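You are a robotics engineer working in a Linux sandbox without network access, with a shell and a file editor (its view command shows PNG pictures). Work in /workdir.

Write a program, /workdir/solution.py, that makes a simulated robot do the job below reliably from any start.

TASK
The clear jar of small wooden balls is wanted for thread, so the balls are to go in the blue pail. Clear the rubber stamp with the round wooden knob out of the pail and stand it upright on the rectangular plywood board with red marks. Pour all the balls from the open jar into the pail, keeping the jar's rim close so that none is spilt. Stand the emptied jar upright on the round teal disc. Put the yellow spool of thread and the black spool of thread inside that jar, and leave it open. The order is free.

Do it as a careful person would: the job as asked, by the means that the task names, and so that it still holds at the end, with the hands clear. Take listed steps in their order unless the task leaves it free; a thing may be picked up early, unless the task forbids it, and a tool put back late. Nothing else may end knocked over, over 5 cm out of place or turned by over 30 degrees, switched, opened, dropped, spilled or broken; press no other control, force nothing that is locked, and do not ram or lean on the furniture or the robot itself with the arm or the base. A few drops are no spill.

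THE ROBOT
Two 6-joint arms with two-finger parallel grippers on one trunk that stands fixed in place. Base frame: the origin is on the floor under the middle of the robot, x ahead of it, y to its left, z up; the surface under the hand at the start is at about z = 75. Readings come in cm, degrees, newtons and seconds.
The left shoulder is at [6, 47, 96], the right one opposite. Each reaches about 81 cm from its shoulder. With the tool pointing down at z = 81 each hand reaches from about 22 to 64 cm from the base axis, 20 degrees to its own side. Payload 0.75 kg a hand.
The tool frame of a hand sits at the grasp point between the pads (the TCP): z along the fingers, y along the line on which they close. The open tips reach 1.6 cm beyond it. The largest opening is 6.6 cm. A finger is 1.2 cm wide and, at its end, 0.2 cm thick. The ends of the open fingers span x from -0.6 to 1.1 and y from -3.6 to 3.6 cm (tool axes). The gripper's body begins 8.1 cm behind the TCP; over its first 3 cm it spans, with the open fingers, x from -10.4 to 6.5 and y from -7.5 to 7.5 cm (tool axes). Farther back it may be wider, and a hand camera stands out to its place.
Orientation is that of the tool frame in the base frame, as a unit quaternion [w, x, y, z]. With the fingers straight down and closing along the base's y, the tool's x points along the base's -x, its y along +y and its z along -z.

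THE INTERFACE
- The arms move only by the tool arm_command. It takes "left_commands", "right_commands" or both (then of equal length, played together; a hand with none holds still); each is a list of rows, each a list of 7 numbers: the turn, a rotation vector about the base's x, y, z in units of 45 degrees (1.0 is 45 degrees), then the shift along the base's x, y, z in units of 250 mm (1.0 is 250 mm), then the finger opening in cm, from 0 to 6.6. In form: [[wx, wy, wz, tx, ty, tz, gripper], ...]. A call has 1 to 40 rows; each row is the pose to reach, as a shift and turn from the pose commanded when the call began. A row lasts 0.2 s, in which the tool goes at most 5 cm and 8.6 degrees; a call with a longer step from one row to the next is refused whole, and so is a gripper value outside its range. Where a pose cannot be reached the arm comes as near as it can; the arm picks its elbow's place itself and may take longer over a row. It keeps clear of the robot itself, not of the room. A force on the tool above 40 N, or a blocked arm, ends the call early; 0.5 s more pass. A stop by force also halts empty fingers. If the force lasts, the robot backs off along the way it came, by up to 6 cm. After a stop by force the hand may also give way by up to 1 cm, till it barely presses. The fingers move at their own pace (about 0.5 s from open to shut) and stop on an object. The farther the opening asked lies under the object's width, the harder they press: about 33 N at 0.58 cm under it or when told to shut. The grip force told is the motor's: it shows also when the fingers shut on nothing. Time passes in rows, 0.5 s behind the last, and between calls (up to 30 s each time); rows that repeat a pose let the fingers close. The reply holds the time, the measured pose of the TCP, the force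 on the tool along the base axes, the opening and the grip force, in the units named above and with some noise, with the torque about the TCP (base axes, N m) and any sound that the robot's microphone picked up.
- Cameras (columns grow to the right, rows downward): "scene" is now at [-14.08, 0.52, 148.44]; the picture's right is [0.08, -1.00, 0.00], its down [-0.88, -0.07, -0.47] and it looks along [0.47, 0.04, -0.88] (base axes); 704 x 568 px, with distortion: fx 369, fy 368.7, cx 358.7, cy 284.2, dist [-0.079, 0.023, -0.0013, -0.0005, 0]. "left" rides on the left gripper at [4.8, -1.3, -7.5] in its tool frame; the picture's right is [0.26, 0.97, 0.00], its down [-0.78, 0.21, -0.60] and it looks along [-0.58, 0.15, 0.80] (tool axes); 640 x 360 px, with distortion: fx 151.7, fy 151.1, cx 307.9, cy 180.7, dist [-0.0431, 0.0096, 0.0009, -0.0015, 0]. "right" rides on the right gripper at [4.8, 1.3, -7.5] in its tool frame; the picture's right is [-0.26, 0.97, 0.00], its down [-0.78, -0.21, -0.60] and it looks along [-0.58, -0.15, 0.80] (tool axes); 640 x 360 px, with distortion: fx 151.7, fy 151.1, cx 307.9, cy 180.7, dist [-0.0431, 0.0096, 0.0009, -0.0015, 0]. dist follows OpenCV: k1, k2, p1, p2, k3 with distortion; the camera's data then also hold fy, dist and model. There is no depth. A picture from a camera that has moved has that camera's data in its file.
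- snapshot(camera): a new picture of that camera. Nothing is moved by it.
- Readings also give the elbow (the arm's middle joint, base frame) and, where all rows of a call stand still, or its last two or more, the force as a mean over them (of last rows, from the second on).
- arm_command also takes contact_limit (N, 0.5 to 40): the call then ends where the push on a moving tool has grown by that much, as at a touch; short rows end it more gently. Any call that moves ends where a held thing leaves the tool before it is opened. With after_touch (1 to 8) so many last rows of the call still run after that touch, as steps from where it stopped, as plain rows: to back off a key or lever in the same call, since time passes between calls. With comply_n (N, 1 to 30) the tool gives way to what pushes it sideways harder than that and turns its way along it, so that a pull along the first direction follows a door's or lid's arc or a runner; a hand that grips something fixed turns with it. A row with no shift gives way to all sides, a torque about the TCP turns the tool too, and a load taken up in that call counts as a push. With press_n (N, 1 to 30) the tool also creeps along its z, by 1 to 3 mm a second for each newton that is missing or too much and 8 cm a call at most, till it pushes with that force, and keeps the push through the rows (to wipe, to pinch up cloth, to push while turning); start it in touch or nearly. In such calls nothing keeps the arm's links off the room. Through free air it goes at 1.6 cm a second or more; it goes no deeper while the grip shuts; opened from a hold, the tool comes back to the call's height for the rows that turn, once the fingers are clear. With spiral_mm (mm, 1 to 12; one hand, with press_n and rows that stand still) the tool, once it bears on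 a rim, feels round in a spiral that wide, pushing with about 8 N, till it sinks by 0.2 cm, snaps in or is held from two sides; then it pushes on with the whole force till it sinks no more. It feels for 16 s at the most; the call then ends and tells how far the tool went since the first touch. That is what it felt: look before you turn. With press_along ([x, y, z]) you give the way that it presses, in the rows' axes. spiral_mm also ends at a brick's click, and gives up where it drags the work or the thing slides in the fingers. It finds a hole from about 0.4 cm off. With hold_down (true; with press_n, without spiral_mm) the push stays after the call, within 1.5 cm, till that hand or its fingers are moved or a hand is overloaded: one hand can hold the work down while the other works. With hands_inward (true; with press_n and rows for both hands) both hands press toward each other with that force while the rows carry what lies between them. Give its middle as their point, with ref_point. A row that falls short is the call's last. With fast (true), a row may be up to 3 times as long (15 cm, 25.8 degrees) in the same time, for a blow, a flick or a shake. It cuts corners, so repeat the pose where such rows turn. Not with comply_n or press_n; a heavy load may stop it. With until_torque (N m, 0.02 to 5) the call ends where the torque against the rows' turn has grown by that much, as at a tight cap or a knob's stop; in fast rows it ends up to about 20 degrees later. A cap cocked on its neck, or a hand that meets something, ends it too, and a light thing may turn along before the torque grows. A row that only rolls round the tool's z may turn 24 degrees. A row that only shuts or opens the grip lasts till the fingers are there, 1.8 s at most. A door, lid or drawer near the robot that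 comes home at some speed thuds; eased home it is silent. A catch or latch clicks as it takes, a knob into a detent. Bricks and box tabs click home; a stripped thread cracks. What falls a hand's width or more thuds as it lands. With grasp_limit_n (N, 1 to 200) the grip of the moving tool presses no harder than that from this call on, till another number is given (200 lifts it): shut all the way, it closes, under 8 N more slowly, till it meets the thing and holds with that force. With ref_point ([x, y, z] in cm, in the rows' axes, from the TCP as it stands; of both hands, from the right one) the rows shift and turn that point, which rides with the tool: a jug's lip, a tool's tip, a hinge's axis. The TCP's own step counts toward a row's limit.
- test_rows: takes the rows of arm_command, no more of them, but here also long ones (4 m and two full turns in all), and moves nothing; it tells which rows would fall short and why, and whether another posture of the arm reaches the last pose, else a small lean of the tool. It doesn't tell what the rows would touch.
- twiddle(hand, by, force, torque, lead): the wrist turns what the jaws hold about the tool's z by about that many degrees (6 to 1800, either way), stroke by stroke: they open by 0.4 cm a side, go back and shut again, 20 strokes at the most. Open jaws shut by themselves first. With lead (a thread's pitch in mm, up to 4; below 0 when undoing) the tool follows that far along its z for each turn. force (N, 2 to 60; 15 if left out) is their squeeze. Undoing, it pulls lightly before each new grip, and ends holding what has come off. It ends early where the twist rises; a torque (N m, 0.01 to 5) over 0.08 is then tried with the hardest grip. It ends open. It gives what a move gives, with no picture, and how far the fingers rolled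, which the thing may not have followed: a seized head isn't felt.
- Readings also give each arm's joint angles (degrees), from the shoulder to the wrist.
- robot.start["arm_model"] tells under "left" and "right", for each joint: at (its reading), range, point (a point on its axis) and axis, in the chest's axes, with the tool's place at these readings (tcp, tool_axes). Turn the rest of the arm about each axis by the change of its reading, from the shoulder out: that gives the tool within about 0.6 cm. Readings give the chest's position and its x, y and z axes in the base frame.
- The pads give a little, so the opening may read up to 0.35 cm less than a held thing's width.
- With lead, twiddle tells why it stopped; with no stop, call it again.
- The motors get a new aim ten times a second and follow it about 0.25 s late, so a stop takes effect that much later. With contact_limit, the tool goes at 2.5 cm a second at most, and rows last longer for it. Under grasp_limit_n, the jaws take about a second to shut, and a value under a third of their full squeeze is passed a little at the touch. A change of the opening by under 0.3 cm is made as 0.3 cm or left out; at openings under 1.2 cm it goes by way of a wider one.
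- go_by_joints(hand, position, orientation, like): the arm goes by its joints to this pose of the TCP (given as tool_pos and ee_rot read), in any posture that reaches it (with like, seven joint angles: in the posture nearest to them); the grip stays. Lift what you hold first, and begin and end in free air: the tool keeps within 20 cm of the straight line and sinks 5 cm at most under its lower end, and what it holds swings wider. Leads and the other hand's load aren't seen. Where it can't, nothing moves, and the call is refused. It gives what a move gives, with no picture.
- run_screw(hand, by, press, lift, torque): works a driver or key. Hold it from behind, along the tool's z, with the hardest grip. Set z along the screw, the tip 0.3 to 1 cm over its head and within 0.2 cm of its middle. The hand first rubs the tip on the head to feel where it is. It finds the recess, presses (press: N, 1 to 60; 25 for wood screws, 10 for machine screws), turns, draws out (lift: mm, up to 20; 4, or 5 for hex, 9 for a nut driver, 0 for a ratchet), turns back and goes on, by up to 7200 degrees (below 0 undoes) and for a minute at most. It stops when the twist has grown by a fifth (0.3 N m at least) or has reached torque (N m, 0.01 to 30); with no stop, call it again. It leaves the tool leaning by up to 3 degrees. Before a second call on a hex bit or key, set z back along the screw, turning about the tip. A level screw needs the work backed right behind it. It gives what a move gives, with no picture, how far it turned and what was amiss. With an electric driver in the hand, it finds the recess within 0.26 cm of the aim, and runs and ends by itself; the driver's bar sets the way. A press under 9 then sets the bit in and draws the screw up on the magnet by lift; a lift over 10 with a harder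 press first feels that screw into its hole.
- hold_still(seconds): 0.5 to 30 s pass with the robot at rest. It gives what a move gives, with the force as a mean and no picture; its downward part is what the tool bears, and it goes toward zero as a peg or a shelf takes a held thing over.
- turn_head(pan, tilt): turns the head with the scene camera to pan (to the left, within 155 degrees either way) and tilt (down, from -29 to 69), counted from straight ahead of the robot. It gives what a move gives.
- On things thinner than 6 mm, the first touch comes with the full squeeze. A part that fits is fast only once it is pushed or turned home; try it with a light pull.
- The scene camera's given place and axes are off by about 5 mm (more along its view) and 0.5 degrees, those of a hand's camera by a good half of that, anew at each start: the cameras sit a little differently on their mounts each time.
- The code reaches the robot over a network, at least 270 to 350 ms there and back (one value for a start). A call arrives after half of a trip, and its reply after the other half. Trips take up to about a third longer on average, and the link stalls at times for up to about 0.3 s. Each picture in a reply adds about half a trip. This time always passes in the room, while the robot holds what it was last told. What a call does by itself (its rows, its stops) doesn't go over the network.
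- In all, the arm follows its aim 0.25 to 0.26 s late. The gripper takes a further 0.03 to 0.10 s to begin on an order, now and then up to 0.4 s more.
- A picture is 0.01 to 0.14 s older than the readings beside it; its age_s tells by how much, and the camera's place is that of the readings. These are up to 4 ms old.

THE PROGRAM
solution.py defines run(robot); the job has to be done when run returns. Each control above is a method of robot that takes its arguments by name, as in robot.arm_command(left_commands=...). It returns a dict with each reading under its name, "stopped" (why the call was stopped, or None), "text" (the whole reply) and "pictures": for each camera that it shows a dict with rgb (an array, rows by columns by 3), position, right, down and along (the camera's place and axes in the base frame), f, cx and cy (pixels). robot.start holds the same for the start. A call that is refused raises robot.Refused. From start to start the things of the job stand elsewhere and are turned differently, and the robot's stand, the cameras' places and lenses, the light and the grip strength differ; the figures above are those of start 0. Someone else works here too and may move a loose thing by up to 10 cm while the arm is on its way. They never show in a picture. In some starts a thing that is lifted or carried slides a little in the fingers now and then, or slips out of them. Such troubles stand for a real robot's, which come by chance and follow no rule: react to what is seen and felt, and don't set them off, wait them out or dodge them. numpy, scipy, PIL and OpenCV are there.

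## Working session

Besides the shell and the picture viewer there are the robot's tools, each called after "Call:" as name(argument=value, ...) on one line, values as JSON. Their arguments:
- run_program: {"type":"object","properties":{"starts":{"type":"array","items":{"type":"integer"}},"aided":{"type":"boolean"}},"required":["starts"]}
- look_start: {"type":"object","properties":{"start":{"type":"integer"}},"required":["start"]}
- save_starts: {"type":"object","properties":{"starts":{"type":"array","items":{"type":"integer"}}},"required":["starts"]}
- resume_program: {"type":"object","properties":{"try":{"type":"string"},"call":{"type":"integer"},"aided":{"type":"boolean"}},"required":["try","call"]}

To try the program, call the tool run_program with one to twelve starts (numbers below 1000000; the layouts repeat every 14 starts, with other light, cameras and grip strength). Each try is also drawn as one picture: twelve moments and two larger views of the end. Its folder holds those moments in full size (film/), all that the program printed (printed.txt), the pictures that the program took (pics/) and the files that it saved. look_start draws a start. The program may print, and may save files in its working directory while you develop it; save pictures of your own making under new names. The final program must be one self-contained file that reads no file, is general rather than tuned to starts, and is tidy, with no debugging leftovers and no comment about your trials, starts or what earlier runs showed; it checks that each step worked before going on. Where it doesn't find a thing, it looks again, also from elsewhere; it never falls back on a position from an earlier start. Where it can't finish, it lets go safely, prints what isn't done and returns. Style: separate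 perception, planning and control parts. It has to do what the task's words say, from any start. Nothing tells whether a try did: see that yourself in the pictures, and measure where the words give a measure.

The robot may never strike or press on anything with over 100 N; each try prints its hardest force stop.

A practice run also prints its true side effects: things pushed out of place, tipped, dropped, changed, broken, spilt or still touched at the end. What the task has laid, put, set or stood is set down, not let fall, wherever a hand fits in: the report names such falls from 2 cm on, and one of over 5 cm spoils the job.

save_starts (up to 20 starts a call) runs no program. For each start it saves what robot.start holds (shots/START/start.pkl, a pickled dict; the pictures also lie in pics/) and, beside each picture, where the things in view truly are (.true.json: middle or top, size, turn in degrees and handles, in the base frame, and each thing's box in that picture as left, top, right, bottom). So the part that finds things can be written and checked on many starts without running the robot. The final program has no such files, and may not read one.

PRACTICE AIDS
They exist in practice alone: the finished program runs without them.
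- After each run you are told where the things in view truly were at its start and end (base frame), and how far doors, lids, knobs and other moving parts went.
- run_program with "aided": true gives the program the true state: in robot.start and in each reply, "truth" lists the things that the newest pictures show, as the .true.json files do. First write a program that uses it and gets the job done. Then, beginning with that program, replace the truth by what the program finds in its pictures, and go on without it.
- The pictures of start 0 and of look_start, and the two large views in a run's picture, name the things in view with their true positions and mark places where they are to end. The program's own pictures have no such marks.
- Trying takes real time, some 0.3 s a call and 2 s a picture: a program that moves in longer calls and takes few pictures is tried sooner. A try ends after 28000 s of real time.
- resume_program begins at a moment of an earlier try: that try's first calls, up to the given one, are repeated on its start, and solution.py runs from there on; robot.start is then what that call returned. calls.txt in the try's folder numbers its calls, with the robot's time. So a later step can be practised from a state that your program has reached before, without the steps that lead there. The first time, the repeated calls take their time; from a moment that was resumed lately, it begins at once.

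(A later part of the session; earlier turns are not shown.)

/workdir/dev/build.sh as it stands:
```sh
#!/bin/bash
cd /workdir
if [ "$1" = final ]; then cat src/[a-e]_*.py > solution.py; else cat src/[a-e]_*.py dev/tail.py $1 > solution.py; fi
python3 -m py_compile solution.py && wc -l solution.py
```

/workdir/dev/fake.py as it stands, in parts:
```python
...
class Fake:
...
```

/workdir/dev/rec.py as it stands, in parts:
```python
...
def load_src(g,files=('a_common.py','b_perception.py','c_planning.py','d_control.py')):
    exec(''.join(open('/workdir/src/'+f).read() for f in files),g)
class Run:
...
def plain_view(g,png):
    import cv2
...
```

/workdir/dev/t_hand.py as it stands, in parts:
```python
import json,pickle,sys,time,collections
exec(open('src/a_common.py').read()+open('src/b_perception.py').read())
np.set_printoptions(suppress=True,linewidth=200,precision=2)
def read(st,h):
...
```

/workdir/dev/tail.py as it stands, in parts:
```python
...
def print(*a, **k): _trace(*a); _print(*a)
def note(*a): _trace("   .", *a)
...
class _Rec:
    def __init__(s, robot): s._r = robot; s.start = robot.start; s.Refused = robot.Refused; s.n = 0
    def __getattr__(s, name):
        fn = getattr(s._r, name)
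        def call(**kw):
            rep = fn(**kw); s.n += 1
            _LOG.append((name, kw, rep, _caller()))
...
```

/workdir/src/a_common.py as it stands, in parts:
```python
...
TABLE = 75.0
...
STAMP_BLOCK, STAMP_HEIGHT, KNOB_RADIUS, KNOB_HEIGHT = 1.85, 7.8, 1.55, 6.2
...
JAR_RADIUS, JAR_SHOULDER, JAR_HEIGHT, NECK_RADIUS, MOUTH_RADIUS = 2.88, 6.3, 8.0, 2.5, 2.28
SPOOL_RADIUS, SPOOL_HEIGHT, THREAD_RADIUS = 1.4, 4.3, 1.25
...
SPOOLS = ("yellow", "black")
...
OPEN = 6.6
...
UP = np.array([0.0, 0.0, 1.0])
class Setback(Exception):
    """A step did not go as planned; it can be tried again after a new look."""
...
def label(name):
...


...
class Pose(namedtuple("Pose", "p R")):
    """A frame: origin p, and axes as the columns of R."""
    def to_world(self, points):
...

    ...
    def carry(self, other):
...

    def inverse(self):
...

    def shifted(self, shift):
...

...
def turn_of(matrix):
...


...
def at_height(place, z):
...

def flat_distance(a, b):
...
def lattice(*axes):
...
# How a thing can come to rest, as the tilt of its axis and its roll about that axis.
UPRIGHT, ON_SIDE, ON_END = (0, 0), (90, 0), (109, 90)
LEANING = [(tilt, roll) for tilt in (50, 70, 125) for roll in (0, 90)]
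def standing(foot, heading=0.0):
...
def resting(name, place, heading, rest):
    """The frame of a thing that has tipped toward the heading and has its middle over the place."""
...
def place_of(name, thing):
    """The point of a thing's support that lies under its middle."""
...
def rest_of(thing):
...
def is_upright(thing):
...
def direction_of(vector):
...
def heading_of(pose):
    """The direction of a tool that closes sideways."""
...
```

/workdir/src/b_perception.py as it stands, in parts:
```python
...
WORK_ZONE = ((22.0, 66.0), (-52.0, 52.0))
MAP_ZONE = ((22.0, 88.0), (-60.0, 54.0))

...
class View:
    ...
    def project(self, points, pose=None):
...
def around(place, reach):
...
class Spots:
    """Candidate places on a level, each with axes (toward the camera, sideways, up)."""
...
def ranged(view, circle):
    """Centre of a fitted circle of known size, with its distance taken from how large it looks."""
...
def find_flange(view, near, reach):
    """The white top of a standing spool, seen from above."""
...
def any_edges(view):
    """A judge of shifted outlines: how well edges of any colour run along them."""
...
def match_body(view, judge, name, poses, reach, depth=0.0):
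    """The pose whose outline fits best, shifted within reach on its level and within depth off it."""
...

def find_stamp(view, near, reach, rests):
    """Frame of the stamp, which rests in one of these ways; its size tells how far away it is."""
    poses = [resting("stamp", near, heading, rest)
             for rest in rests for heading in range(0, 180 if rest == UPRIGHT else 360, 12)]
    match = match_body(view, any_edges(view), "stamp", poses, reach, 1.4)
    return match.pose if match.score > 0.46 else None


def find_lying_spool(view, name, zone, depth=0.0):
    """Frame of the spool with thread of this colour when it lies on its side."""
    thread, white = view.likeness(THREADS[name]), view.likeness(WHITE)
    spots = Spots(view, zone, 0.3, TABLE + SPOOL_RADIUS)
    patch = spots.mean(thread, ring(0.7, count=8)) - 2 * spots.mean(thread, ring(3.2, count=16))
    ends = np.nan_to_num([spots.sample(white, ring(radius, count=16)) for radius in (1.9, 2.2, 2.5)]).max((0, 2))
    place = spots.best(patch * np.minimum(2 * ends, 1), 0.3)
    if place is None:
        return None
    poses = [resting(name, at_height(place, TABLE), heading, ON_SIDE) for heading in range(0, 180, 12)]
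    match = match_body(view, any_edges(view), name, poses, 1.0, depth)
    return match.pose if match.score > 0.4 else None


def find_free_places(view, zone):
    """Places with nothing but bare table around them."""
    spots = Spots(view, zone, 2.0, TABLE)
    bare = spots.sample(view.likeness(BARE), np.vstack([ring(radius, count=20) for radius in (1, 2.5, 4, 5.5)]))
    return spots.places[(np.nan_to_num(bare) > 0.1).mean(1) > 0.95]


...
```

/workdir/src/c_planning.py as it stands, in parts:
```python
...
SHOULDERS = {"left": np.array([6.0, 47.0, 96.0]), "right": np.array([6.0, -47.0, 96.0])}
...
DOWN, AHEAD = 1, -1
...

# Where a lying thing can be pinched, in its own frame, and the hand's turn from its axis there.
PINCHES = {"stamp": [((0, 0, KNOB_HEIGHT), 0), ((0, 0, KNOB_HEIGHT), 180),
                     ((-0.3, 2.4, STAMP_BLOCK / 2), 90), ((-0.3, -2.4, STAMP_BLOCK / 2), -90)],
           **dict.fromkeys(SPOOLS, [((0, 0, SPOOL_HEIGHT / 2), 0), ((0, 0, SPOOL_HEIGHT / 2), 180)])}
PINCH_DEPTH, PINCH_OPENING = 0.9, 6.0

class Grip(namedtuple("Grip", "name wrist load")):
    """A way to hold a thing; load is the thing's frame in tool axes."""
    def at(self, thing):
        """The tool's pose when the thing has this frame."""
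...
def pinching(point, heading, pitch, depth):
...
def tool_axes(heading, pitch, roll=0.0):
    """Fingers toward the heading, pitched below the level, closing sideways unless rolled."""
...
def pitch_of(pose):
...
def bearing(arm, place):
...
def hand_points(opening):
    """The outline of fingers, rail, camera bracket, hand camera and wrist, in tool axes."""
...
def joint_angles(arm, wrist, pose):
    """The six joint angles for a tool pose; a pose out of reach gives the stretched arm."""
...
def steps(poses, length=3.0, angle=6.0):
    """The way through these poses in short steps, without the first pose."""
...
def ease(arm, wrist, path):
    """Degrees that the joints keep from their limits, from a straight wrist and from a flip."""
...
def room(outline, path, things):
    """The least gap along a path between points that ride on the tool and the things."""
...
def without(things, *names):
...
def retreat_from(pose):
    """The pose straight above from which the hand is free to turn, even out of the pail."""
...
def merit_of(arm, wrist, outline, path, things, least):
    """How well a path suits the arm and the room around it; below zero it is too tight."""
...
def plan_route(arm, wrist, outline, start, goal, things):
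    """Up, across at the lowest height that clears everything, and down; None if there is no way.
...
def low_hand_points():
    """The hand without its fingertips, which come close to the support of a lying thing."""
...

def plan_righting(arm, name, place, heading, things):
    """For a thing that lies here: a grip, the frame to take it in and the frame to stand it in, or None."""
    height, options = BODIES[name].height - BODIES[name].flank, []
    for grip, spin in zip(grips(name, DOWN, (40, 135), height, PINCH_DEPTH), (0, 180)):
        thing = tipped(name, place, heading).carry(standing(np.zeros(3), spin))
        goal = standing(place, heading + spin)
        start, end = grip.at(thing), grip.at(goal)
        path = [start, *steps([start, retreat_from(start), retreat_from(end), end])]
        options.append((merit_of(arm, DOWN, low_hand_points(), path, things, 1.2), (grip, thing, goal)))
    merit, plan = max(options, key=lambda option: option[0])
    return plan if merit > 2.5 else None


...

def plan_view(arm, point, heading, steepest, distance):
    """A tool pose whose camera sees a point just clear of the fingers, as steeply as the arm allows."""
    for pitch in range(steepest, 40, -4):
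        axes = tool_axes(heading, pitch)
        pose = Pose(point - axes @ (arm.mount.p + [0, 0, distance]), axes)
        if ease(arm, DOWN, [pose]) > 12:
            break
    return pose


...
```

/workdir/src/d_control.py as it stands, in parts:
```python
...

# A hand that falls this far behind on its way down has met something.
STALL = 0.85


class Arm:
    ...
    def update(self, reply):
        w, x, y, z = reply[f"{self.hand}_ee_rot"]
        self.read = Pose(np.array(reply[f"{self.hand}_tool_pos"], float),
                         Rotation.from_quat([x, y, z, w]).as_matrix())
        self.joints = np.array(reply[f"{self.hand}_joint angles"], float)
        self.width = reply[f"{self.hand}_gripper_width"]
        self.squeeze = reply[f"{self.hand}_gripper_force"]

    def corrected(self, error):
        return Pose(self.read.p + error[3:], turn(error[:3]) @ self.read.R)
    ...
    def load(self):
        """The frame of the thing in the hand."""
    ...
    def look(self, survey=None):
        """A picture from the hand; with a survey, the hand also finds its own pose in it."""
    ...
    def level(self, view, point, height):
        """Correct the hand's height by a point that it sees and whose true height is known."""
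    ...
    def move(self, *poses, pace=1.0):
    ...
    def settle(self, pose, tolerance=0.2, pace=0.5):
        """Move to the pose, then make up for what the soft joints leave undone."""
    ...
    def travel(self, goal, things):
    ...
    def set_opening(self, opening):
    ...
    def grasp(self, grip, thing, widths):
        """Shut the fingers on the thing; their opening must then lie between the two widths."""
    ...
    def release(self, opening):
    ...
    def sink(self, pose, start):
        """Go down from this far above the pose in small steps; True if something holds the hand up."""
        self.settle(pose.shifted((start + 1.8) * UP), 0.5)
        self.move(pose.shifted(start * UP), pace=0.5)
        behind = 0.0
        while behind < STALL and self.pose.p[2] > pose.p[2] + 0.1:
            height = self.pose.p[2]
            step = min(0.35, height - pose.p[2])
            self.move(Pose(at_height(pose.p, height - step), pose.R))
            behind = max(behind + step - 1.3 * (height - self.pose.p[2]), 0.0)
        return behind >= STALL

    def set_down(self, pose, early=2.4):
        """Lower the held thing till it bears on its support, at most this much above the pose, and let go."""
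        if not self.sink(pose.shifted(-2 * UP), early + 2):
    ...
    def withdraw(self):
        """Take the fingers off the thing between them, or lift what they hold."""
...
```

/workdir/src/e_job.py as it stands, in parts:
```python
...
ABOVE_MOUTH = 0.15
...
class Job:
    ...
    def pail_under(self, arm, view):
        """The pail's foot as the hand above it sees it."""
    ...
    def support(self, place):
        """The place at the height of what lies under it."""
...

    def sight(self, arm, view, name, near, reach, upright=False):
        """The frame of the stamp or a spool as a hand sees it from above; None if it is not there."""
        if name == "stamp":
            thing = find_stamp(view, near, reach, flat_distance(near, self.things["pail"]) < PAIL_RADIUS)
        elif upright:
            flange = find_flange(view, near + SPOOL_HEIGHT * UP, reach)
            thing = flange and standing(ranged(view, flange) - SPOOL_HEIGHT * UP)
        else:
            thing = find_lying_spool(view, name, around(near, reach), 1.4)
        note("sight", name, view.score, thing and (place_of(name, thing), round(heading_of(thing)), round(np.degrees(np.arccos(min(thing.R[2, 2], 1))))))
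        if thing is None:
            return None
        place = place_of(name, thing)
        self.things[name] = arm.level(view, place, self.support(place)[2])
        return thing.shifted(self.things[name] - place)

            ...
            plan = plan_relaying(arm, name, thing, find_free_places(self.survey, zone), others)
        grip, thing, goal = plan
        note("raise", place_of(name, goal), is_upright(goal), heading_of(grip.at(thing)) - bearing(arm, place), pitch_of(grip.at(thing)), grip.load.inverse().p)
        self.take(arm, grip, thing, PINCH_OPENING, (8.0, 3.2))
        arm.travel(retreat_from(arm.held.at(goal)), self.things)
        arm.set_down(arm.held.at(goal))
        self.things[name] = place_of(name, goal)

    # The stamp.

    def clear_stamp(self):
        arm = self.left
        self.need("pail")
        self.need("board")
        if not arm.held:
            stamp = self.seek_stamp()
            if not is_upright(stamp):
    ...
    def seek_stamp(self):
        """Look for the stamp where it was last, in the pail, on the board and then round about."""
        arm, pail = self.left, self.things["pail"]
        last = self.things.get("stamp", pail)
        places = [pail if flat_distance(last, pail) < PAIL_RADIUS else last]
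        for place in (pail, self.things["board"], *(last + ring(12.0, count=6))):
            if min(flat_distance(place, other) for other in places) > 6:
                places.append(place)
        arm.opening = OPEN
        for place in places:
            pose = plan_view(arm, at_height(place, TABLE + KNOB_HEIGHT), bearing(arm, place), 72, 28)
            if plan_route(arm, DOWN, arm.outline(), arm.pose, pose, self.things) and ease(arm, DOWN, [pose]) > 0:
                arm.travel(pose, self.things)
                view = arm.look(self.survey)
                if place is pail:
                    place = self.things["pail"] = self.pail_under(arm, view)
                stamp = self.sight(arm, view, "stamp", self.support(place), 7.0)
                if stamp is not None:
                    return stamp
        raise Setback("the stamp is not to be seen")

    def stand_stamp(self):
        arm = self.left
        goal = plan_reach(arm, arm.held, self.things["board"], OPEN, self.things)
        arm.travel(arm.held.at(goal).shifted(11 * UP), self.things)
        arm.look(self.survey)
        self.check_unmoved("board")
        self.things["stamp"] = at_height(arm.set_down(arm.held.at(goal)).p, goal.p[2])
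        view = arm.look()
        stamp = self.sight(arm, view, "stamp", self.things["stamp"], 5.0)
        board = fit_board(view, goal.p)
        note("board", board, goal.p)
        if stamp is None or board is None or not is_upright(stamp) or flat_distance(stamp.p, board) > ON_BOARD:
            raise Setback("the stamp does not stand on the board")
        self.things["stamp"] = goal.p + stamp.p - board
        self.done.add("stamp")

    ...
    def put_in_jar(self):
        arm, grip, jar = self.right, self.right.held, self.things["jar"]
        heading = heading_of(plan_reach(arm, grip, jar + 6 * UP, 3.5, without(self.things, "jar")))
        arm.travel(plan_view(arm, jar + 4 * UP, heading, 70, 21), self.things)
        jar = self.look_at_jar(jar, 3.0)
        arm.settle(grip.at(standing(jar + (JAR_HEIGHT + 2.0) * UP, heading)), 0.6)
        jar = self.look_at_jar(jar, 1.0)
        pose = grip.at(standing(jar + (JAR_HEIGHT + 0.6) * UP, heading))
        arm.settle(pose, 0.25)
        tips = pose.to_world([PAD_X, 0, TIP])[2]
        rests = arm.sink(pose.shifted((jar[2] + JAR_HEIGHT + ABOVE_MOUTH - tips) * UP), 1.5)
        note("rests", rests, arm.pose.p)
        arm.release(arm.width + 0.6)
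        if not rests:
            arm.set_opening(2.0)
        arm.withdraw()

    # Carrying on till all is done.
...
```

```bash
cd /workdir && python3 - <<'EOF'
import re
def sub(path, old, new):
    s = open(path).read()
    assert s.count(old) == 1, (path, old[:60], s.count(old))
    open(path, "w").write(s.replace(old, new))
def between(path, a, b, new):
    s = open(path).read()
    i = s.index(a); j = s.index(b, i)
    open(path, "w").write(s[:i] + new + s[j:])

P = "src/b_perception.py"
between(P, "def find_stamp(", "def find_lying_spool(", '''def find_stamp(view, near, reach, rests):
    """Frame of the stamp, which rests in one of these ways; its size tells how far away it is."""
    judge, matches = any_edges(view), []
    for rest in rests:
        poses = [resting("stamp", near, heading, rest) for heading in range(0, 180 if rest == UPRIGHT else 360, 12)]
        match = match_body(view, judge, "stamp", poses, reach, 1.4)
        matches.append(match._replace(score=match.score - 0.03 * (rest in LEANING)))
    match = max(matches, key=lambda match: match.score)
    view.score = match.score
    return match.pose if match.score > 0.46 else None


''')

C = "src/c_planning.py"
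between(C, "\n# Where a lying thing can be pinched", "PINCH_DEPTH, PINCH_OPENING", '''# Where a tipped thing can be pinched, in its own frame, and along which of its axes the fingers close.
TOPS = {"stamp": KNOB_HEIGHT, **dict.fromkeys(SPOOLS, SPOOL_HEIGHT - SPOOL_RADIUS)}
PINCHES = {"stamp": [*[((0, 0, KNOB_HEIGHT), axis) for axis in (0, 1)],
                     *[((0, y, STAMP_BLOCK / 2), axis) for y in (-2.3, 2.3) for axis in (0, 2)]],
           **dict.fromkeys(SPOOLS, [((0, 0, SPOOL_HEIGHT / 2), 1)])}
''')
between(C, "def plan_righting(", "def plan_view(", '''def plan_righting(arm, name, thing, things):
    """For a thing that lies on its support: a grip near its top and the frame to stand it in, or None."""
    options = []
    for spin, lying, raised in ((0, 130, 40), (180, 45, 135)):
        heading = direction_of(thing.R[:, 2]) + spin
        start = pinching(thing.to_world(TOPS[name] * UP), heading, lying, PINCH_DEPTH)
        grip = Grip(name, DOWN, start.inverse().carry(thing))
        goal = Pose(start.p, tool_axes(heading, raised)).carry(grip.load)
        goal = goal.shifted(place_of(name, thing) - place_of(name, goal))
        end = grip.at(goal)
        path = [start, *steps([start, retreat_from(start), retreat_from(end), end])]
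        options.append((merit_of(arm, DOWN, low_hand_points(), path, things, 1.2), (grip, goal)))
    merit, plan = max(options, key=lambda option: option[0])
    return plan if merit > 2.5 else None


def plan_pinch(arm, name, thing, things):
    """A grip from above on a thing that has tipped over; the closing fingers draw it to their middle."""
    outline, options = low_hand_points(), []
    for site, axis in PINCHES[name]:
        if abs(thing.R[2, axis]) > 0.4 or site[1] * thing.R[2, 1] < -1:
            continue
        for swing, skew, pitch, aside in lattice((-90, 90), (0, -15, 15, -30, 30), (90, 80, 70, 64, 58, 52),
                                                 (0, -0.5, 0.5, -1, 1)):
            pose = pinching(thing.to_world(site), direction_of(thing.R[:, axis]) + swing + skew, pitch, PINCH_DEPTH)
            pose = pose.shifted(aside * pose.R[:, 1])
            merit = merit_of(arm, DOWN, outline, [pose, *steps([pose, retreat_from(pose)])], things, -0.3)
            options.append((merit - abs(skew) / 100 - abs(aside) / 4, pose))
    merit, pose = max(options, key=lambda option: option[0])
    if merit < 0:
        raise Setback(f"the {label(name)} lies where the hand cannot take it")
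    return Grip(name, DOWN, pose.inverse().carry(thing))


def plan_relaying(arm, name, thing, free_places, things):
    """A grip on a tipped thing, and a frame to lay it down in from which it can be stood up."""
    grip = plan_pinch(arm, name, thing, things)
    outline = np.vstack([hand_points(PINCH_OPENING), grip.outline()])
    for place in sorted(free_places, key=lambda place: abs(flat_distance(place, SHOULDERS[arm.hand]) - 36)):
        for heading in bearing(arm, place) + np.array([90, -90, 70, -70, 110, -110]):
            goal = standing(place, heading - direction_of(thing.R[:, 2])).carry(thing.shifted(-place_of(name, thing)))
            end = grip.at(goal)
            if (all(plan_righting(arm, name, resting(name, place, heading + skew, ON_SIDE), things)
                    for skew in (0, -15, 15))
                    and merit_of(arm, DOWN, low_hand_points(), [end, retreat_from(end)], things, 1.2) > 2.5
                    and plan_route(arm, DOWN, outline, retreat_from(grip.at(thing)), retreat_from(end), things)):
                return grip, goal
    raise Setback(f"there is no free place to stand the {label(name)} up")


''')

D = "src/d_control.py"
sub(D, '''# A hand that falls this far behind on its way down has met something.
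STALL = 0.85
''', '''# A hand that falls this far behind on its way down, against this many newtons, has met something.
STALL, BEARING = 0.85, 3.0
''')
sub(D, '''        self.squeeze = reply[f"{self.hand}_gripper_force"]
''', '''        self.squeeze = reply[f"{self.hand}_gripper_force"]
        self.upward_force = reply[f"{self.hand}_force"][2]
''')
sub(D, '''        behind = 0.0
        while behind < STALL and self.pose.p[2] > pose.p[2] + 0.1:
            height = self.pose.p[2]
            step = min(0.35, height - pose.p[2])
            self.move(Pose(at_height(pose.p, height - step), pose.R))
            behind = max(behind + step - 1.3 * (height - self.pose.p[2]), 0.0)
        return behind >= STALL
''', '''        behind = 0.0
        while behind < (STALL if self.upward_force > BEARING else 2 * STALL):
            height = self.pose.p[2]
            if height < pose.p[2] + 0.1:
                return False
            step = min(0.35, height - pose.p[2])
            self.move(Pose(at_height(pose.p, height - step), pose.R))
            behind = max(behind + step - 1.3 * (height - self.pose.p[2]), 0.0)
        return True
''')

E = "src/e_job.py"
between(E, "    def sight(", "    # The stamp.", '''    def sight(self, arm, view, name, near, reach, rests):
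        """The frame of the stamp or a spool as a hand sees it from above; None if it is not there."""
        if name == "stamp":
            thing = find_stamp(view, near, reach, rests)
        elif UPRIGHT in rests:
            flange = find_flange(view, near + SPOOL_HEIGHT * UP, reach)
            thing = flange and standing(ranged(view, flange) - SPOOL_HEIGHT * UP)
        else:
            thing = find_lying_spool(view, name, around(near, reach), 1.4)
        note("sight", name, view.score, thing and (place_of(name, thing), round(direction_of(thing.R[:, 2])), rest_of(thing)))
        if thing is None:
            return None
        place = place_of(name, thing)
        self.things[name] = arm.level(view, place, self.support(place)[2])
        return thing.shifted(self.things[name] - place)

    # Taking things from above.

    def take(self, arm, grip, thing, opening, heights):
        """Close in on a thing from above, looking again at each height, then pinch and lift it."""
        name, place = grip.name, place_of(grip.name, thing)
        arm.opening = opening
        if flat_distance(arm.pose.p, grip.at(thing).p) > 12 or abs(turn_of(arm.pose.R.T @ grip.at(thing).R)).max() > 0.3:
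            arm.travel(grip.at(thing).shifted((heights[0] + 2) * UP), self.things)
        for height, reach, survey in zip(heights, (2.5, 1.5), (self.survey if name in SPOOLS else None, None)):
            arm.settle(grip.at(thing).shifted(height * UP), 0.5)
            seen = self.sight(arm, arm.look(survey), name, place, reach, [rest_of(thing)])
            if seen is None or abs(seen.R[:, 2] @ thing.R[:, 2]) < 0.95:
                raise Setback(f"the {label(name)} is no longer where it was")
            thing, place = thing.shifted(self.things[name] - place), self.things[name]
        arm.settle(grip.at(thing))
        arm.grasp(grip, thing, (2.0 if is_upright(thing) else 1.2, 3.5))
        del self.things[name]
        arm.withdraw()

    def raise_up(self, arm, name, thing):
        """Stand a tipped thing up, or first lay it where there is room for that."""
        others = without(self.things, name)
        plan = rest_of(thing) in (ON_SIDE, ON_END) and plan_righting(arm, name, thing, others)
        if not plan:
            corners = np.array(list(self.things.values()))
            zone = np.column_stack([corners.min(0) - [0, 8, 0], corners.max(0) + [0, 8, 0]])[:2]
            plan = plan_relaying(arm, name, thing, find_free_places(self.survey, zone), others)
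        grip, goal = plan
        note("raise", place_of(name, goal), is_upright(goal), heading_of(grip.at(thing)) - bearing(arm, thing.p), pitch_of(grip.at(thing)), grip.load.inverse().p)
        self.take(arm, grip, thing, PINCH_OPENING, (8.0, 3.2))
        arm.travel(retreat_from(arm.held.at(goal)), self.things)
        arm.set_down(arm.held.at(goal))
        self.things[name] = place_of(name, goal)

''')
between(E, "        arm.opening = OPEN\n        for place in places:", "    def stand_stamp(", '''        arm.opening = OPEN
        for place in places:
            distance, rests = (28, RESTS + LEANING) if place is pail else (21, RESTS)
            pose = plan_view(arm, at_height(place, TABLE + KNOB_HEIGHT), bearing(arm, place), 72, distance)
            if plan_route(arm, DOWN, arm.outline(), arm.pose, pose, self.things) and ease(arm, DOWN, [pose]) > 0:
                arm.travel(pose, self.things)
                view = arm.look(self.survey)
                if place is pail:
                    place = self.things["pail"] = self.pail_under(arm, view)
                stamp = self.sight(arm, view, "stamp", self.support(place), 7.0, rests)
                if stamp is not None:
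                    return stamp
        raise Setback("the stamp is not to be seen")

''')
sub(E, '''self.sight(arm, view, "stamp", self.things["stamp"], 5.0)''', '''self.sight(arm, view, "stamp", self.things["stamp"], 5.0, RESTS)''')
sub(E, '''        rests = arm.sink(pose.shifted((jar[2] + JAR_HEIGHT + ABOVE_MOUTH - tips) * UP), 1.5)
        note("rests", rests, arm.pose.p)
        arm.release(arm.width + 0.6)
        if not rests:
            arm.set_opening(2.0)
        arm.withdraw()
''', '''        rests = arm.sink(pose.shifted((jar[2] + JAR_HEIGHT + ABOVE_MOUTH - tips) * UP), 1.5)
        note("rests", rests, arm.pose.p)
        arm.release(arm.width + 0.6)
        arm.withdraw()
''')
sub("src/a_common.py", "UPRIGHT, ON_SIDE, ON_END = (0, 0), (90, 0), (109, 90)", "RESTS = [UPRIGHT, ON_SIDE, ON_END] = [(0, 0), (90, 0), (109, 90)]")
EOF
grep -n "flank\|tipped(" src/*; dev/build.sh; cat dev/fake.py; cat dev/rec.py; ls runs | tail -20; grep -n "" runs/012_start0/trace.txt | sed -n 1,50p | cut -c1-220
```

```text
1686 solution.py
import sys; sys.path.insert(0,'/workdir/dev')
from rec import *
class Fake:
    def __init__(s,g,hand,error=None):
        s.g=g; s.hand=hand; s.error=np.zeros(6) if error is None else error
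        s.mount=g['Pose'](np.array([4.8,1.3 if hand=='right' else -1.3,-7.5]),np.eye(3))
    def as_read(s,pose): return s.g['Pose'](pose.p-s.error[3:],s.g['turn'](s.error[:3]).T@pose.R)
import pickle,glob,os,re,sys,json
import numpy as np
def load_src(g,files=('a_common.py','b_perception.py','c_planning.py','d_control.py')):
    exec(''.join(open('/workdir/src/'+f).read() for f in files),g)
class Run:
    def __init__(s,path,g):
        s.g=g; s.path=path; s.d=pickle.load(open(path+'/log.pkl','rb'))
        files=sorted(f for f in glob.glob(path+'/pics/*.png') if not os.path.basename(f).startswith('000'))
        snaps=[i+1 for i,l in enumerate(s.d['log']) if l[0]=='snapshot']
        s.files=dict(zip(snaps,files)); s.views={v['n']:v for v in s.d['views']}
    def caller(s,n): return s.d['log'][n-1][3]
    def view(s,n):
        import cv2
        g=s.g; name,kw,rep,c=s.d['log'][n-1]; pic=dict(rep['pictures'][kw['camera']]); pic['rgb']=cv2.imread(s.files[n])[...,::-1].copy()
        v=g['View'](pic); v.file=s.files[n]
        if n in s.views:
            r=s.views[n]; v.pose=g['Pose'](*r['pose']); v.tool=g['Pose'](*r['tool']); v.table=r['table']; v.width=r['width']; v.held=r['held']; v.error=r['error']
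            v.hidden=np.unpackbits(r['hidden']).reshape(v.hidden.shape)
        else: v.table=g['table_colour'](v)
        return v
    def find(s,pat): return [n for n in s.files if re.search(pat,s.caller(n))]
def plain_view(g,png):
    import cv2
    pic=json.load(open(png[:-4]+'.json')); pic['rgb']=cv2.imread(png)[...,::-1].copy()
    v=g['View'](pic); v.table=g['table_colour'](v); return v
010_start14
010_start15
010_start16
010_start17
010_start18
010_start19
010_start20
010_start21
011_start0
011_start11
011_start12
011_start14
011_start18
011_start19
011_start4
011_start8
012_start0
012_start11
012_start18
012_start8
1:#1 t1  r turn_head -> [ 28.12 -21.63 116.72] F[-3. -4. -5.] w6.6
2:#2 t4 look_around/park/travel r 11 rows d[  1.88 -25.36  -4.71] g6.6 -> [ 30.16 -47.08 112.15] F[13.  1. 10.] w6.6
3:#3 work/look_around/head_view snapshot scene
4:   . things {'pail': [33.4, 3.5], 'board': [37.9, 25.9], 'disc': [40.3, -14.2], 'jar': [44.8, -36.8], 'yellow': [29.8, -13.3], 'black': [37.7, -29.7]} unseen set() []
5:#4 t10 clear_stamp/seek_stamp/travel l 17 rows d[  3.63 -41.46 -13.77] g6.6 -> [ 33.63   5.52 101.02] F[ 12. -17.   4.] w6.6
6:#5 clear_stamp/seek_stamp/look snapshot left
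7:   . located [1.79 0.39 1.71] [0.75 0.81 0.14] matches 44 
8:   . rim [33.46  3.7  92.65] 0.5735657 [33.41  3.47 75.  ]
9:   . sight stamp 0.7737305638412454 (array([33.42,  3.39, 75.2 ]), 102, 0)
10:#6 t17 clear_stamp/take/settle l 6 rows d[-0.85 -3.13 -9.04] g5.4 -> [32.69  2.89 93.25] F[-6.  9.  0.] w5.4
11:#7 t18 clear_stamp/take/settle l 1 rows d[ 0.07 -0.45 -1.41] g5.4 -> [32.69  2.42 91.56] F[-10.  17.  -4.] w5.4
12:#8 clear_stamp/take/look snapshot left
13:   . sight stamp 0.8350393401524661 (array([33.44,  3.37, 75.6 ]), 102, 0)
14:#9 t21 clear_stamp/take/settle l 4 rows d[ 0.11  0.02 -5.3 ] g5.4 -> [32.89  1.94 86.77] F[ 2. -3.  6.] w5.4
15:#10 t22 clear_stamp/take/settle l 1 rows d[-0.11  0.49 -0.53] g5.4 -> [32.7   2.37 86.02] F[ 2. -6.  4.] w5.4
16:#11 clear_stamp/take/look snapshot left
17:   . sight stamp 0.7978512106842426 (array([33.64,  3.5 , 75.2 ]), 105, 0)
18:#12 t24 clear_stamp/take/settle l 2 rows d[ 0.3   0.17 -3.14] g5.4 -> [32.9   2.48 83.14] F[ 2. -4.  5.] w5.4
19:#13 t25 clear_stamp/take/settle l 1 rows d[ 0.07  0.07 -0.3 ] g5.4 -> [33.    2.61 82.76] F[-1.  0.  4.] w5.4
20:#14 t27 take/grasp/set_opening l 2 rows d[0. 0. 0.] g0.0 -> [33.03  2.71 82.56] F[ 1. -2.  5.] w2.97
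21:#15 t29 clear_stamp/take/withdraw l 4 rows d[0.   0.   6.75] g0.0 -> [32.72  3.35 86.79] F[-2.  2. -9.] w2.97
22:#16 t31 clear_stamp/stand_stamp/travel l 15 rows d[ 4.44 21.72  6.97] g0.0 -> [ 33.22   2.7  100.09] F[-4.  6. -3.] w0.0 stopped in row 5 (left hand): the held thing left the tool; the commanded pose is now the measur
23:#17 t32 stand_stamp/travel/check_hold r hold_still -> [ 29.97 -47.11 111.99] F[-3.  0. -3.] w6.6
24:Setback: the stamp slipped out of the fingers.
25:#18 t37 look_around/park/travel l 19 rows d[-3.91 43.53 12.21] g0.0 -> [ 29.19  46.17 112.97] F[ -9.   0. -11.] w0.0
26:#19 work/look_around/head_view snapshot scene
27:   . things {'pail': [33.2, 3.5], 'board': [37.9, 25.9], 'disc': [40.3, -14.2], 'jar': [44.8, -36.8], 'yellow': [29.8, -13.3], 'black': [37.7, -29.7], 'stamp': [33.9, 3.5]} unseen {'stamp'} []
28:#20 t42 clear_stamp/seek_stamp/travel l 16 rows d[  3.53 -41.37 -10.23] g6.6 -> [ 33.08   4.74 101.77] F[  9. -14.   4.] w6.57
29:#21 clear_stamp/seek_stamp/look snapshot left
30:   . located [1.76 0.04 1.73] [ 0.7   0.84 -0.2 ] matches 32 
31:   . rim [33.35  3.86 92.34] 0.5838907 [33.22  3.55 75.  ]
32:   . sight stamp 0.4724997502071075 None
33:#22 t49 clear_stamp/seek_stamp/travel l 9 rows d[ 3.48 22.24  1.42] g6.6 -> [ 36.34  26.88 103.79] F[12. -8.  5.] w6.57
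34:#23 clear_stamp/seek_stamp/look snapshot left
35:   . located [2.24 0.58 1.27] [ 0.22  0.95 -0.35] matches 31 
36:   . sight stamp 0.36016338135143733 None
37:#24 t54 clear_stamp/seek_stamp/travel l 8 rows d[  7.54 -16.33  -1.01] g6.6 -> [ 43.59  11.15 103.01] F[-9.  8. -2.] w6.57
38:#25 clear_stamp/seek_stamp/look snapshot left
39:   . located [ 1.74 -0.23  1.68] [ 0.2   1.16 -0.41] matches 32 
40:   . sight stamp 0.30623292526769413 None
41:#26 t59 clear_stamp/seek_stamp/travel l 6 rows d[-9.97  5.25 -0.14] g6.6 -> [ 34.02  15.79 102.26] F[ 12. -12.   6.] w6.57
42:#27 clear_stamp/seek_stamp/look snapshot left
43:   . located [ 1.68 -0.28  1.38] [ 0.24  1.14 -0.4 ] matches 59 
44:   . sight stamp 0.37144924631658394 None
45:#28 t64 clear_stamp/seek_stamp/travel l 6 rows d[-10.2   -5.49   0.65] g6.6 -> [ 23.97  10.48 102.95] F[  8. -12.   3.] w6.57
46:#29 clear_stamp/seek_stamp/look snapshot left
47:   . located [ 1.7  -0.59  1.36] [ 0.33  0.91 -0.36] matches 53 
48:   . sight stamp 0.37678491276099096 None
49:#30 t68 clear_stamp/seek_stamp/travel l 6 rows d[ -0.08 -11.99  -0.11] g6.6 -> [ 23.59  -1.31 103.29] F[-7. 18. -8.] w6.57
50:#31 clear_stamp/seek_stamp/look snapshot left
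```

```bash
cd /workdir && python3 - <<'EOF'
s=open('dev/tail.py').read()
s=s.replace("def __init__(s, robot): s._r = robot; s.start = robot.start; s.Refused = robot.Refused; s.n = 0",
"""def __init__(s, robot):
        s._r = robot; s.start = dict(robot.start); s.Refused = robot.Refused; s.n = 0
        s.start["pictures"] = dict(s.start.get("pictures") or {})
        for h in ("left", "right"):
            if h not in s.start["pictures"]: s.start["pictures"][h] = s.snapshot(camera=h)["pictures"][h]""")
open('dev/tail.py','w').write(s)
EOF
dev/build.sh; cat > /tmp/tr.py <<'EOF'
import sys,time; sys.path.insert(0,'/workdir/dev')
from fake import *
load_src(globals())
np.set_printoptions(suppress=True,precision=1)
arm=Fake(globals(),'left')
r=Run('/workdir/runs/012_start0',globals()); sv=r.view(19)
things={'pail': [33.2, 3.5,75], 'board': [37.9, 25.9,75.6], 'disc': [40.3, -14.2,75.5], 'jar': [44.8, -36.8,75], 'yellow': [29.8, -13.3,75], 'black': [37.7, -29.7,75]}
things={k:np.array(v,float) for k,v in things.items()}
corners=np.array(list(things.values()))
zone = np.column_stack([corners.min(0) - [0, 8, 0], corners.max(0) + [0, 8, 0]])[:2]
free=find_free_places(sv,zone); print(len(free),zone, free[:,:2].min(0),free[:,:2].max(0))
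rng=np.random.default_rng(0)
for k in range(14):
    rest=[ON_SIDE,ON_END][k%2]; h=rng.uniform(0,360); off=rng.uniform(-2.6,2.6,2)
    th=resting('stamp',things['pail']+[*off,0.4],h,rest); t=time.time()
    try:
        grip,goal=plan_relaying(arm,'stamp',th,free,things); p=grip.at(th)
        g2=plan_righting(arm,'stamp',goal,things)
        print(rest,round(h),off,'site',grip.load.inverse().p,'pitch',round(pitch_of(p)),'head',round(heading_of(p)),'room',round(room(low_hand_points(),[p],things),1),'goal',place_of('stamp',goal),round(direction_of(goal.R[:,2])), g2 and (round(pitch_of(g2[0].at(goal))),rest_of(g2[1])),'%.1fs'%(time.time()-t))
    except Setback as e: print(rest,round(h),off,e,'%.1fs'%(time.time()-t))
EOF
python3 /tmp/tr.py
```

```text
1690 solution.py
21 [[ 29.8  44.8]
 [-44.8  33.9]] [ 29.8 -44.8] [43.8 33.2]
(90, 0) 229 [-1.2 -2.4] site [-0.9  2.2  1.4] pitch 64 head -41 room 0.6 goal [43.8 33.2 75. ] 90 (130, (0, 0)) 0.8s
(109, 90) 6 [1.6 2.1] there is no free place to stand the stamp up 3.5s
(90, 0) 218 [1.2 0.2] there is no free place to stand the stamp up 9.8s
(109, 90) 337 [ 1.6 -2.6] site [0.  3.2 0.6] pitch 70 head -98 room 1.2 goal [43.8 33.2 75. ] 70 (130, (19, 0)) 0.8s
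(90, 0) 309 [-2.4  1.2] site [-0.9  0.5  6.1] pitch 80 head -21 room -0.2 goal [43.8 33.2 75. ] 70 (130, (0, 0)) 0.8s
(109, 90) 63 [1.9 0.2] site [-0.1  3.4  1.1] pitch 70 head -42 room 1.1 goal [43.8 33.2 75. ] 70 (130, (19, 0)) 0.8s
(90, 0) 108 [-0.4 -2.5] site [-0.9 -0.5  6.3] pitch 80 head -42 room -0.3 goal [43.8 33.2 75. ] 70 (130, (0, 0)) 0.8s
(109, 90) 45 [0.9 0.8] site [-0.   3.1  0.5] pitch 80 head -135 room 0.9 goal [43.8 33.2 75. ] 70 (130, (19, 0)) 0.8s
(90, 0) 222 [-0.6  2.6] there is no free place to stand the stamp up 9.8s
(109, 90) 353 [1.  0.8] there is no free place to stand the stamp up 6.0s
(90, 0) 248 [-0.6 -1.9] site [-0.9  0.   6. ] pitch 58 head -112 room 0.6 goal [43.8 31.2 75. ] 67 (130, (0, 0)) 5.5s
(109, 90) 260 [ 0.1 -1. ] there is no free place to stand the stamp up 9.2s
(90, 0) 175 [2.  2.3] site [-0.9 -2.5  1.9] pitch 52 head 55 room 0.1 goal [43.8 33.2 75. ] 70 (130, (0, 0)) 0.7s
(109, 90) 129 [ 0.4 -0.9] site [0.5 3.2 0.8] pitch 70 head -66 room 1.6 goal [43.8 33.2 75. ] 70 (130, (19, 0)) 0.8s
```

```bash
cd /workdir && cat > /tmp/tf.py <<'EOF'
import sys,time; sys.path.insert(0,'/workdir/dev')
from fake import *
load_src(globals())
ims=[]
for s in (0,1,5,8,11,13):
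    v=plain_view(globals(),f'/workdir/shots/{s}/pics/000_scene.png') if False else None
for run,n in (('012_start0',3),('012_start8',3),('012_start11',3),('010_start15',3),('010_start17',3),('010_start20',3)):
    try: v=Run('/workdir/runs/'+run,globals()).view(n)
    except Exception as e: print(run,e); continue
    im=v.rgb.astype(np.uint8).copy()
    for p in find_free_places(v,((16,66),(-60,60))):
        u=v.project(p).astype(int); cv2.circle(im,tuple(map(int,u)),2,(0,255,0),-1)
    for x in (20,30,40,50,60):
        pts=v.project(np.array([[x,y,75] for y in range(-60,61,5)],float)).astype(np.int32); cv2.polylines(im,[pts],False,(255,0,255),1)
    for y in (-50,0,50):
        pts=v.project(np.array([[x,y,75] for x in range(20,61,5)],float)).astype(np.int32); cv2.polylines(im,[pts],False,(255,0,255),1)
    ims.append(im[100:500])
while len(ims)%2: ims.append(ims[0]*0)
cv2.imwrite('/tmp/m.png',np.vstack([np.hstack(ims[i:i+2]) for i in range(0,len(ims),2)])[...,::-1])
EOF
python3 /tmp/tf.py
```

```text
012_start11 'camera'
010_start20 'camera'
```

View /tmp/m.png

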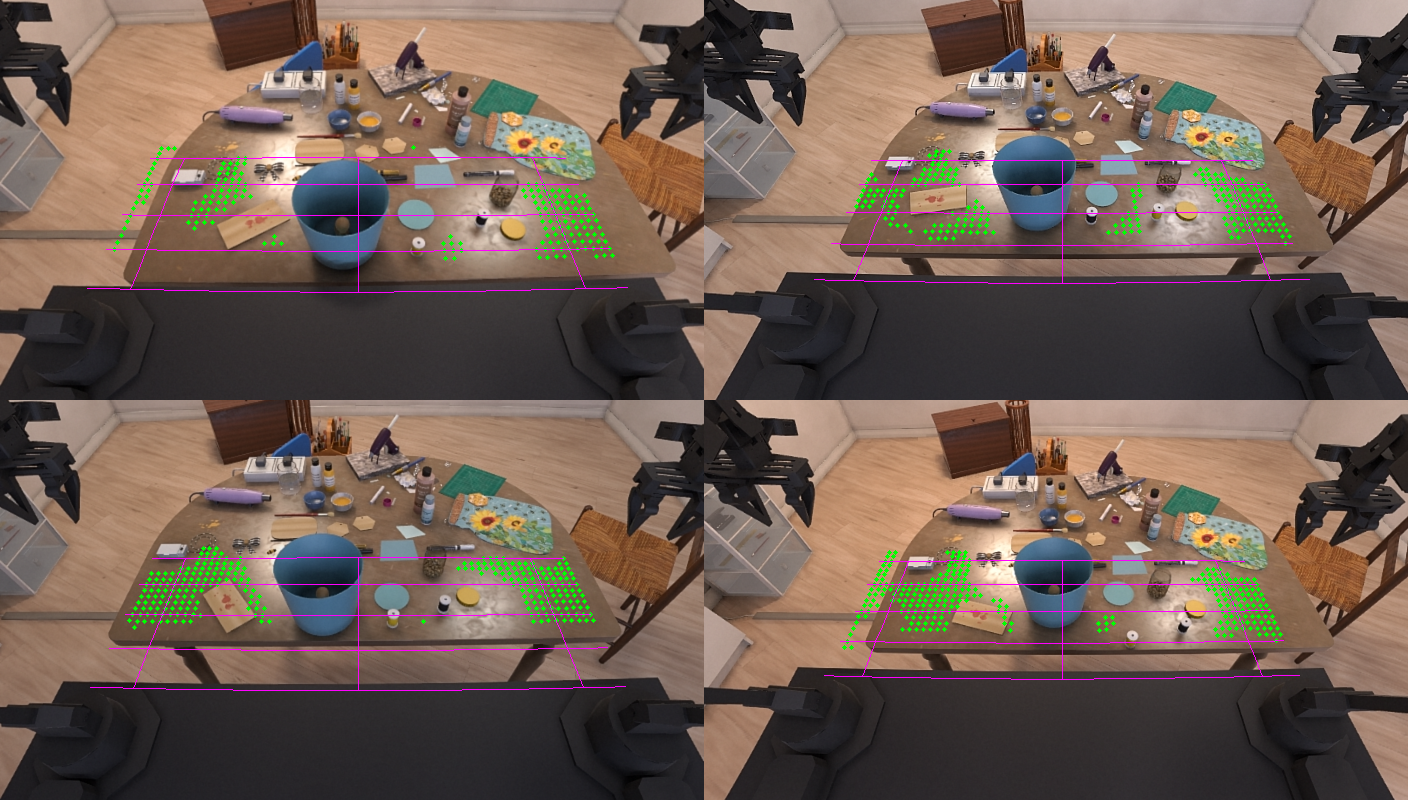

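```bash
cd /workdir && cat > dev/ed.py <<'EOF'
def sub(path, old, new):
    s = open(path).read()
    assert s.count(old) == 1, (path, old[:60], s.count(old))
    open(path, "w").write(s.replace(old, new))
def between(path, a, b, new):
    s = open(path).read()
    i = s.index(a); j = s.index(b, i)
    open(path, "w").write(s[:i] + new + s[j:])
A,P,C,D,E=["/workdir/src/"+f for f in ("a_common.py","b_perception.py","c_planning.py","d_control.py","e_job.py")]
EOF
python3 - <<'EOF'
import sys; sys.path.insert(0,'/workdir/dev')
from ed import *
sub(P,'def find_free_places(view, zone):','def find_free_places(view):')
sub(P,'spots = Spots(view, zone, 2.0, TABLE)','spots = Spots(view, SPARE_ZONE, 2.0, TABLE)')
sub(P,'MAP_ZONE = (','SPARE_ZONE = ((28.0, 56.0), (-46.0, 46.0))\nMAP_ZONE = (')
between(E,'        plan = rest_of(thing) in','        note("raise"','''        grip, goal = (rest_of(thing) in RESTS and plan_righting(arm, name, thing, others)
                      or plan_relaying(arm, name, thing, find_free_places(self.survey), others))
''')
EOF
sed -i 's/free=find_free_places(sv,zone)/free=find_free_places(sv)/' /tmp/tr.py; python3 /tmp/tr.py; dev/build.sh
```

```text
83 [[ 29.8  44.8]
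 [-44.8  33.9]] [ 28. -46.] [54. 44.]
(90, 0) 229 [-1.2 -2.4] site [-0.9  2.2  1.4] pitch 64 head -41 room 0.6 goal [42. 44. 75.] 105 (130, (0, 0)) 3.3s
(109, 90) 6 [1.6 2.1] there is no free place to stand the stamp up 214.4s
(90, 0) 218 [1.2 0.2] site [-0.9 -0.   6.2] pitch 70 head -127 room 0.3 goal [42. 44. 75.] -95 (130, (0, 0)) 2.5s
(109, 90) 337 [ 1.6 -2.6] site [0.  3.2 0.6] pitch 70 head -98 room 1.2 goal [42. 44. 75.] 85 (130, (19, 0)) 0.6s
(90, 0) 309 [-2.4  1.2] site [-0.9  0.5  6.1] pitch 80 head -21 room -0.2 goal [42. 44. 75.] 85 (130, (0, 0)) 0.7s
(109, 90) 63 [1.9 0.2] site [-0.1  3.4  1.1] pitch 70 head -42 room 1.1 goal [42. 44. 75.] 85 (130, (19, 0)) 0.6s
(90, 0) 108 [-0.4 -2.5] site [-0.9 -0.5  6.3] pitch 80 head -42 room -0.3 goal [42. 44. 75.] 85 (130, (0, 0)) 0.7s
(109, 90) 45 [0.9 0.8] site [-0.   3.1  0.5] pitch 80 head -135 room 0.9 goal [42. 44. 75.] 85 (130, (19, 0)) 0.6s
(90, 0) 222 [-0.6  2.6] site [-0.9  0.9  6.7] pitch 70 head -168 room -0.0 goal [42. 44. 75.] -95 (130, (0, 0)) 2.4s
(109, 90) 353 [1.  0.8] site [-0.   3.1  0.5] pitch 80 head 173 room 0.7 goal [42. 44. 75.] 105 (130, (19, 0)) 5.1s
(90, 0) 248 [-0.6 -1.9] site [-0.9  0.   6. ] pitch 58 head -112 room 0.6 goal [42. 44. 75.] -95 (130, (0, 0)) 2.6s
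(109, 90) 260 [ 0.1 -1. ] there is no free place to stand the stamp up 294.7s
(90, 0) 175 [2.  2.3] site [-0.9 -2.5  1.9] pitch 52 head 55 room 0.1 goal [42. 44. 75.] 85 (130, (0, 0)) 0.6s
(109, 90) 129 [ 0.4 -0.9] site [0.5 3.2 0.8] pitch 70 head -66 room 1.6 goal [42. 44. 75.] 85 (130, (19, 0)) 0.6s
1687 solution.py
```

```bash
cd /workdir && cat > /tmp/tr2.py <<'EOF'
exec(open('/tmp/tr.py').read().split("rng=")[0])
for rest,h,off in ((ON_END,6,[1.6,2.1]),(ON_END,260,[0.1,-1])):
    th=resting('stamp',things['pail']+[*off,0.4],h,rest)
    grip=plan_pinch(arm,'stamp',th,things); p=grip.at(th)
    print(grip.load.inverse().p,pitch_of(p),heading_of(p),bearing(arm,p.p),joint_angles(arm,DOWN,p),joint_angles(arm,DOWN,retreat_from(p)))
    outline = np.vstack([hand_points(PINCH_OPENING), grip.outline()])
    place=np.array([42,44,75.])
    for heading in bearing(arm, place) + np.array([90, -90, 70, -70, 110, -110]):
        goal = standing(place, heading - direction_of(th.R[:, 2])).carry(th.shifted(-place_of('stamp', th)))
        end = grip.at(goal)
        print(round(heading),[bool(plan_righting(arm, 'stamp', resting('stamp', place, heading + skew, ON_SIDE), things)) for skew in (0,-15,15)],merit_of(arm, DOWN, low_hand_points(), [end, retreat_from(end)], things, 1.2), heading_of(end), joint_angles(arm,DOWN,end), bool(plan_route(arm, DOWN, outline, retreat_from(p), retreat_from(end), things)))
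EOF
python3 /tmp/tr2.py
```

```text
83 [[ 29.8  44.8]
 [-44.8  33.9]] [ 28. -46.] [54. 44.]
[-0.   3.2  0.6] 70.0 96.00000000000001 -57.28390689497079 [ 60.4  51.5  56.8  -7.9  90.1 157.7] [ 60.4  47.   51.4  -8.  100.  156.3]
85 [True, True, True] -1.0 175.2363583092738 [   7.5   29.3  100.2    1.    70.5 -177.7] False
-95 [True, True, True] 3.3520986432278255 -4.763641690726166 [  0.7  11.  132.7   4.9  16.4  -8.5] False
65 [True, True, True] 3.5123389816739876 155.2363583092738 [ 10.6  27.9 102.7  -5.1  68.8 168.5] False
-75 [True, True, True] 3.520001343341376 15.236358309273836 [  5.6  10.5 133.5 -22.4  18.6  41. ] False
105 [True, True, True] 3.6826772947873394 -164.7636416907262 [   4.2   29.7   99.5    7.    69.9 -164. ] False
-115 [True, True, True] 3.6613991574744285 -24.763641690726185 [ -3.3  12.7 129.8  25.8  21.7 -50.8] False
[-0.   3.1  0.5] 80.00000000000001 80.0 -56.81660204142502 [ 59.4  45.1  67.5  -6.7  75.2 141.5] [ 59.4  40.   62.4  -6.5  85.2 140.4]
85 [True, True, True] 3.9 -94.76364169072617 [   2.8   18.6  117.2   14.1   45.5 -102. ] False
-95 [True, True, True] 3.9 85.23635830927383 [  6.8  18.6 117.2 -14.1  45.5 102. ] False
65 [True, True, True] 3.9 -114.76364169072617 [   2.9   19.2  116.2   12.3   49.1 -120.3] False
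-75 [True, True, True] 3.9 105.23635830927383 [  6.6  19.2 116.2 -12.3  49.1 120.3] False
105 [True, True, True] 3.9 -74.76364169072617 [  2.9  18.  118.2  14.4  41.6 -82.5] False
-115 [True, True, True] 3.9 65.23635830927381 [  6.7  18.  118.2 -14.4  41.6  82.5] False
```

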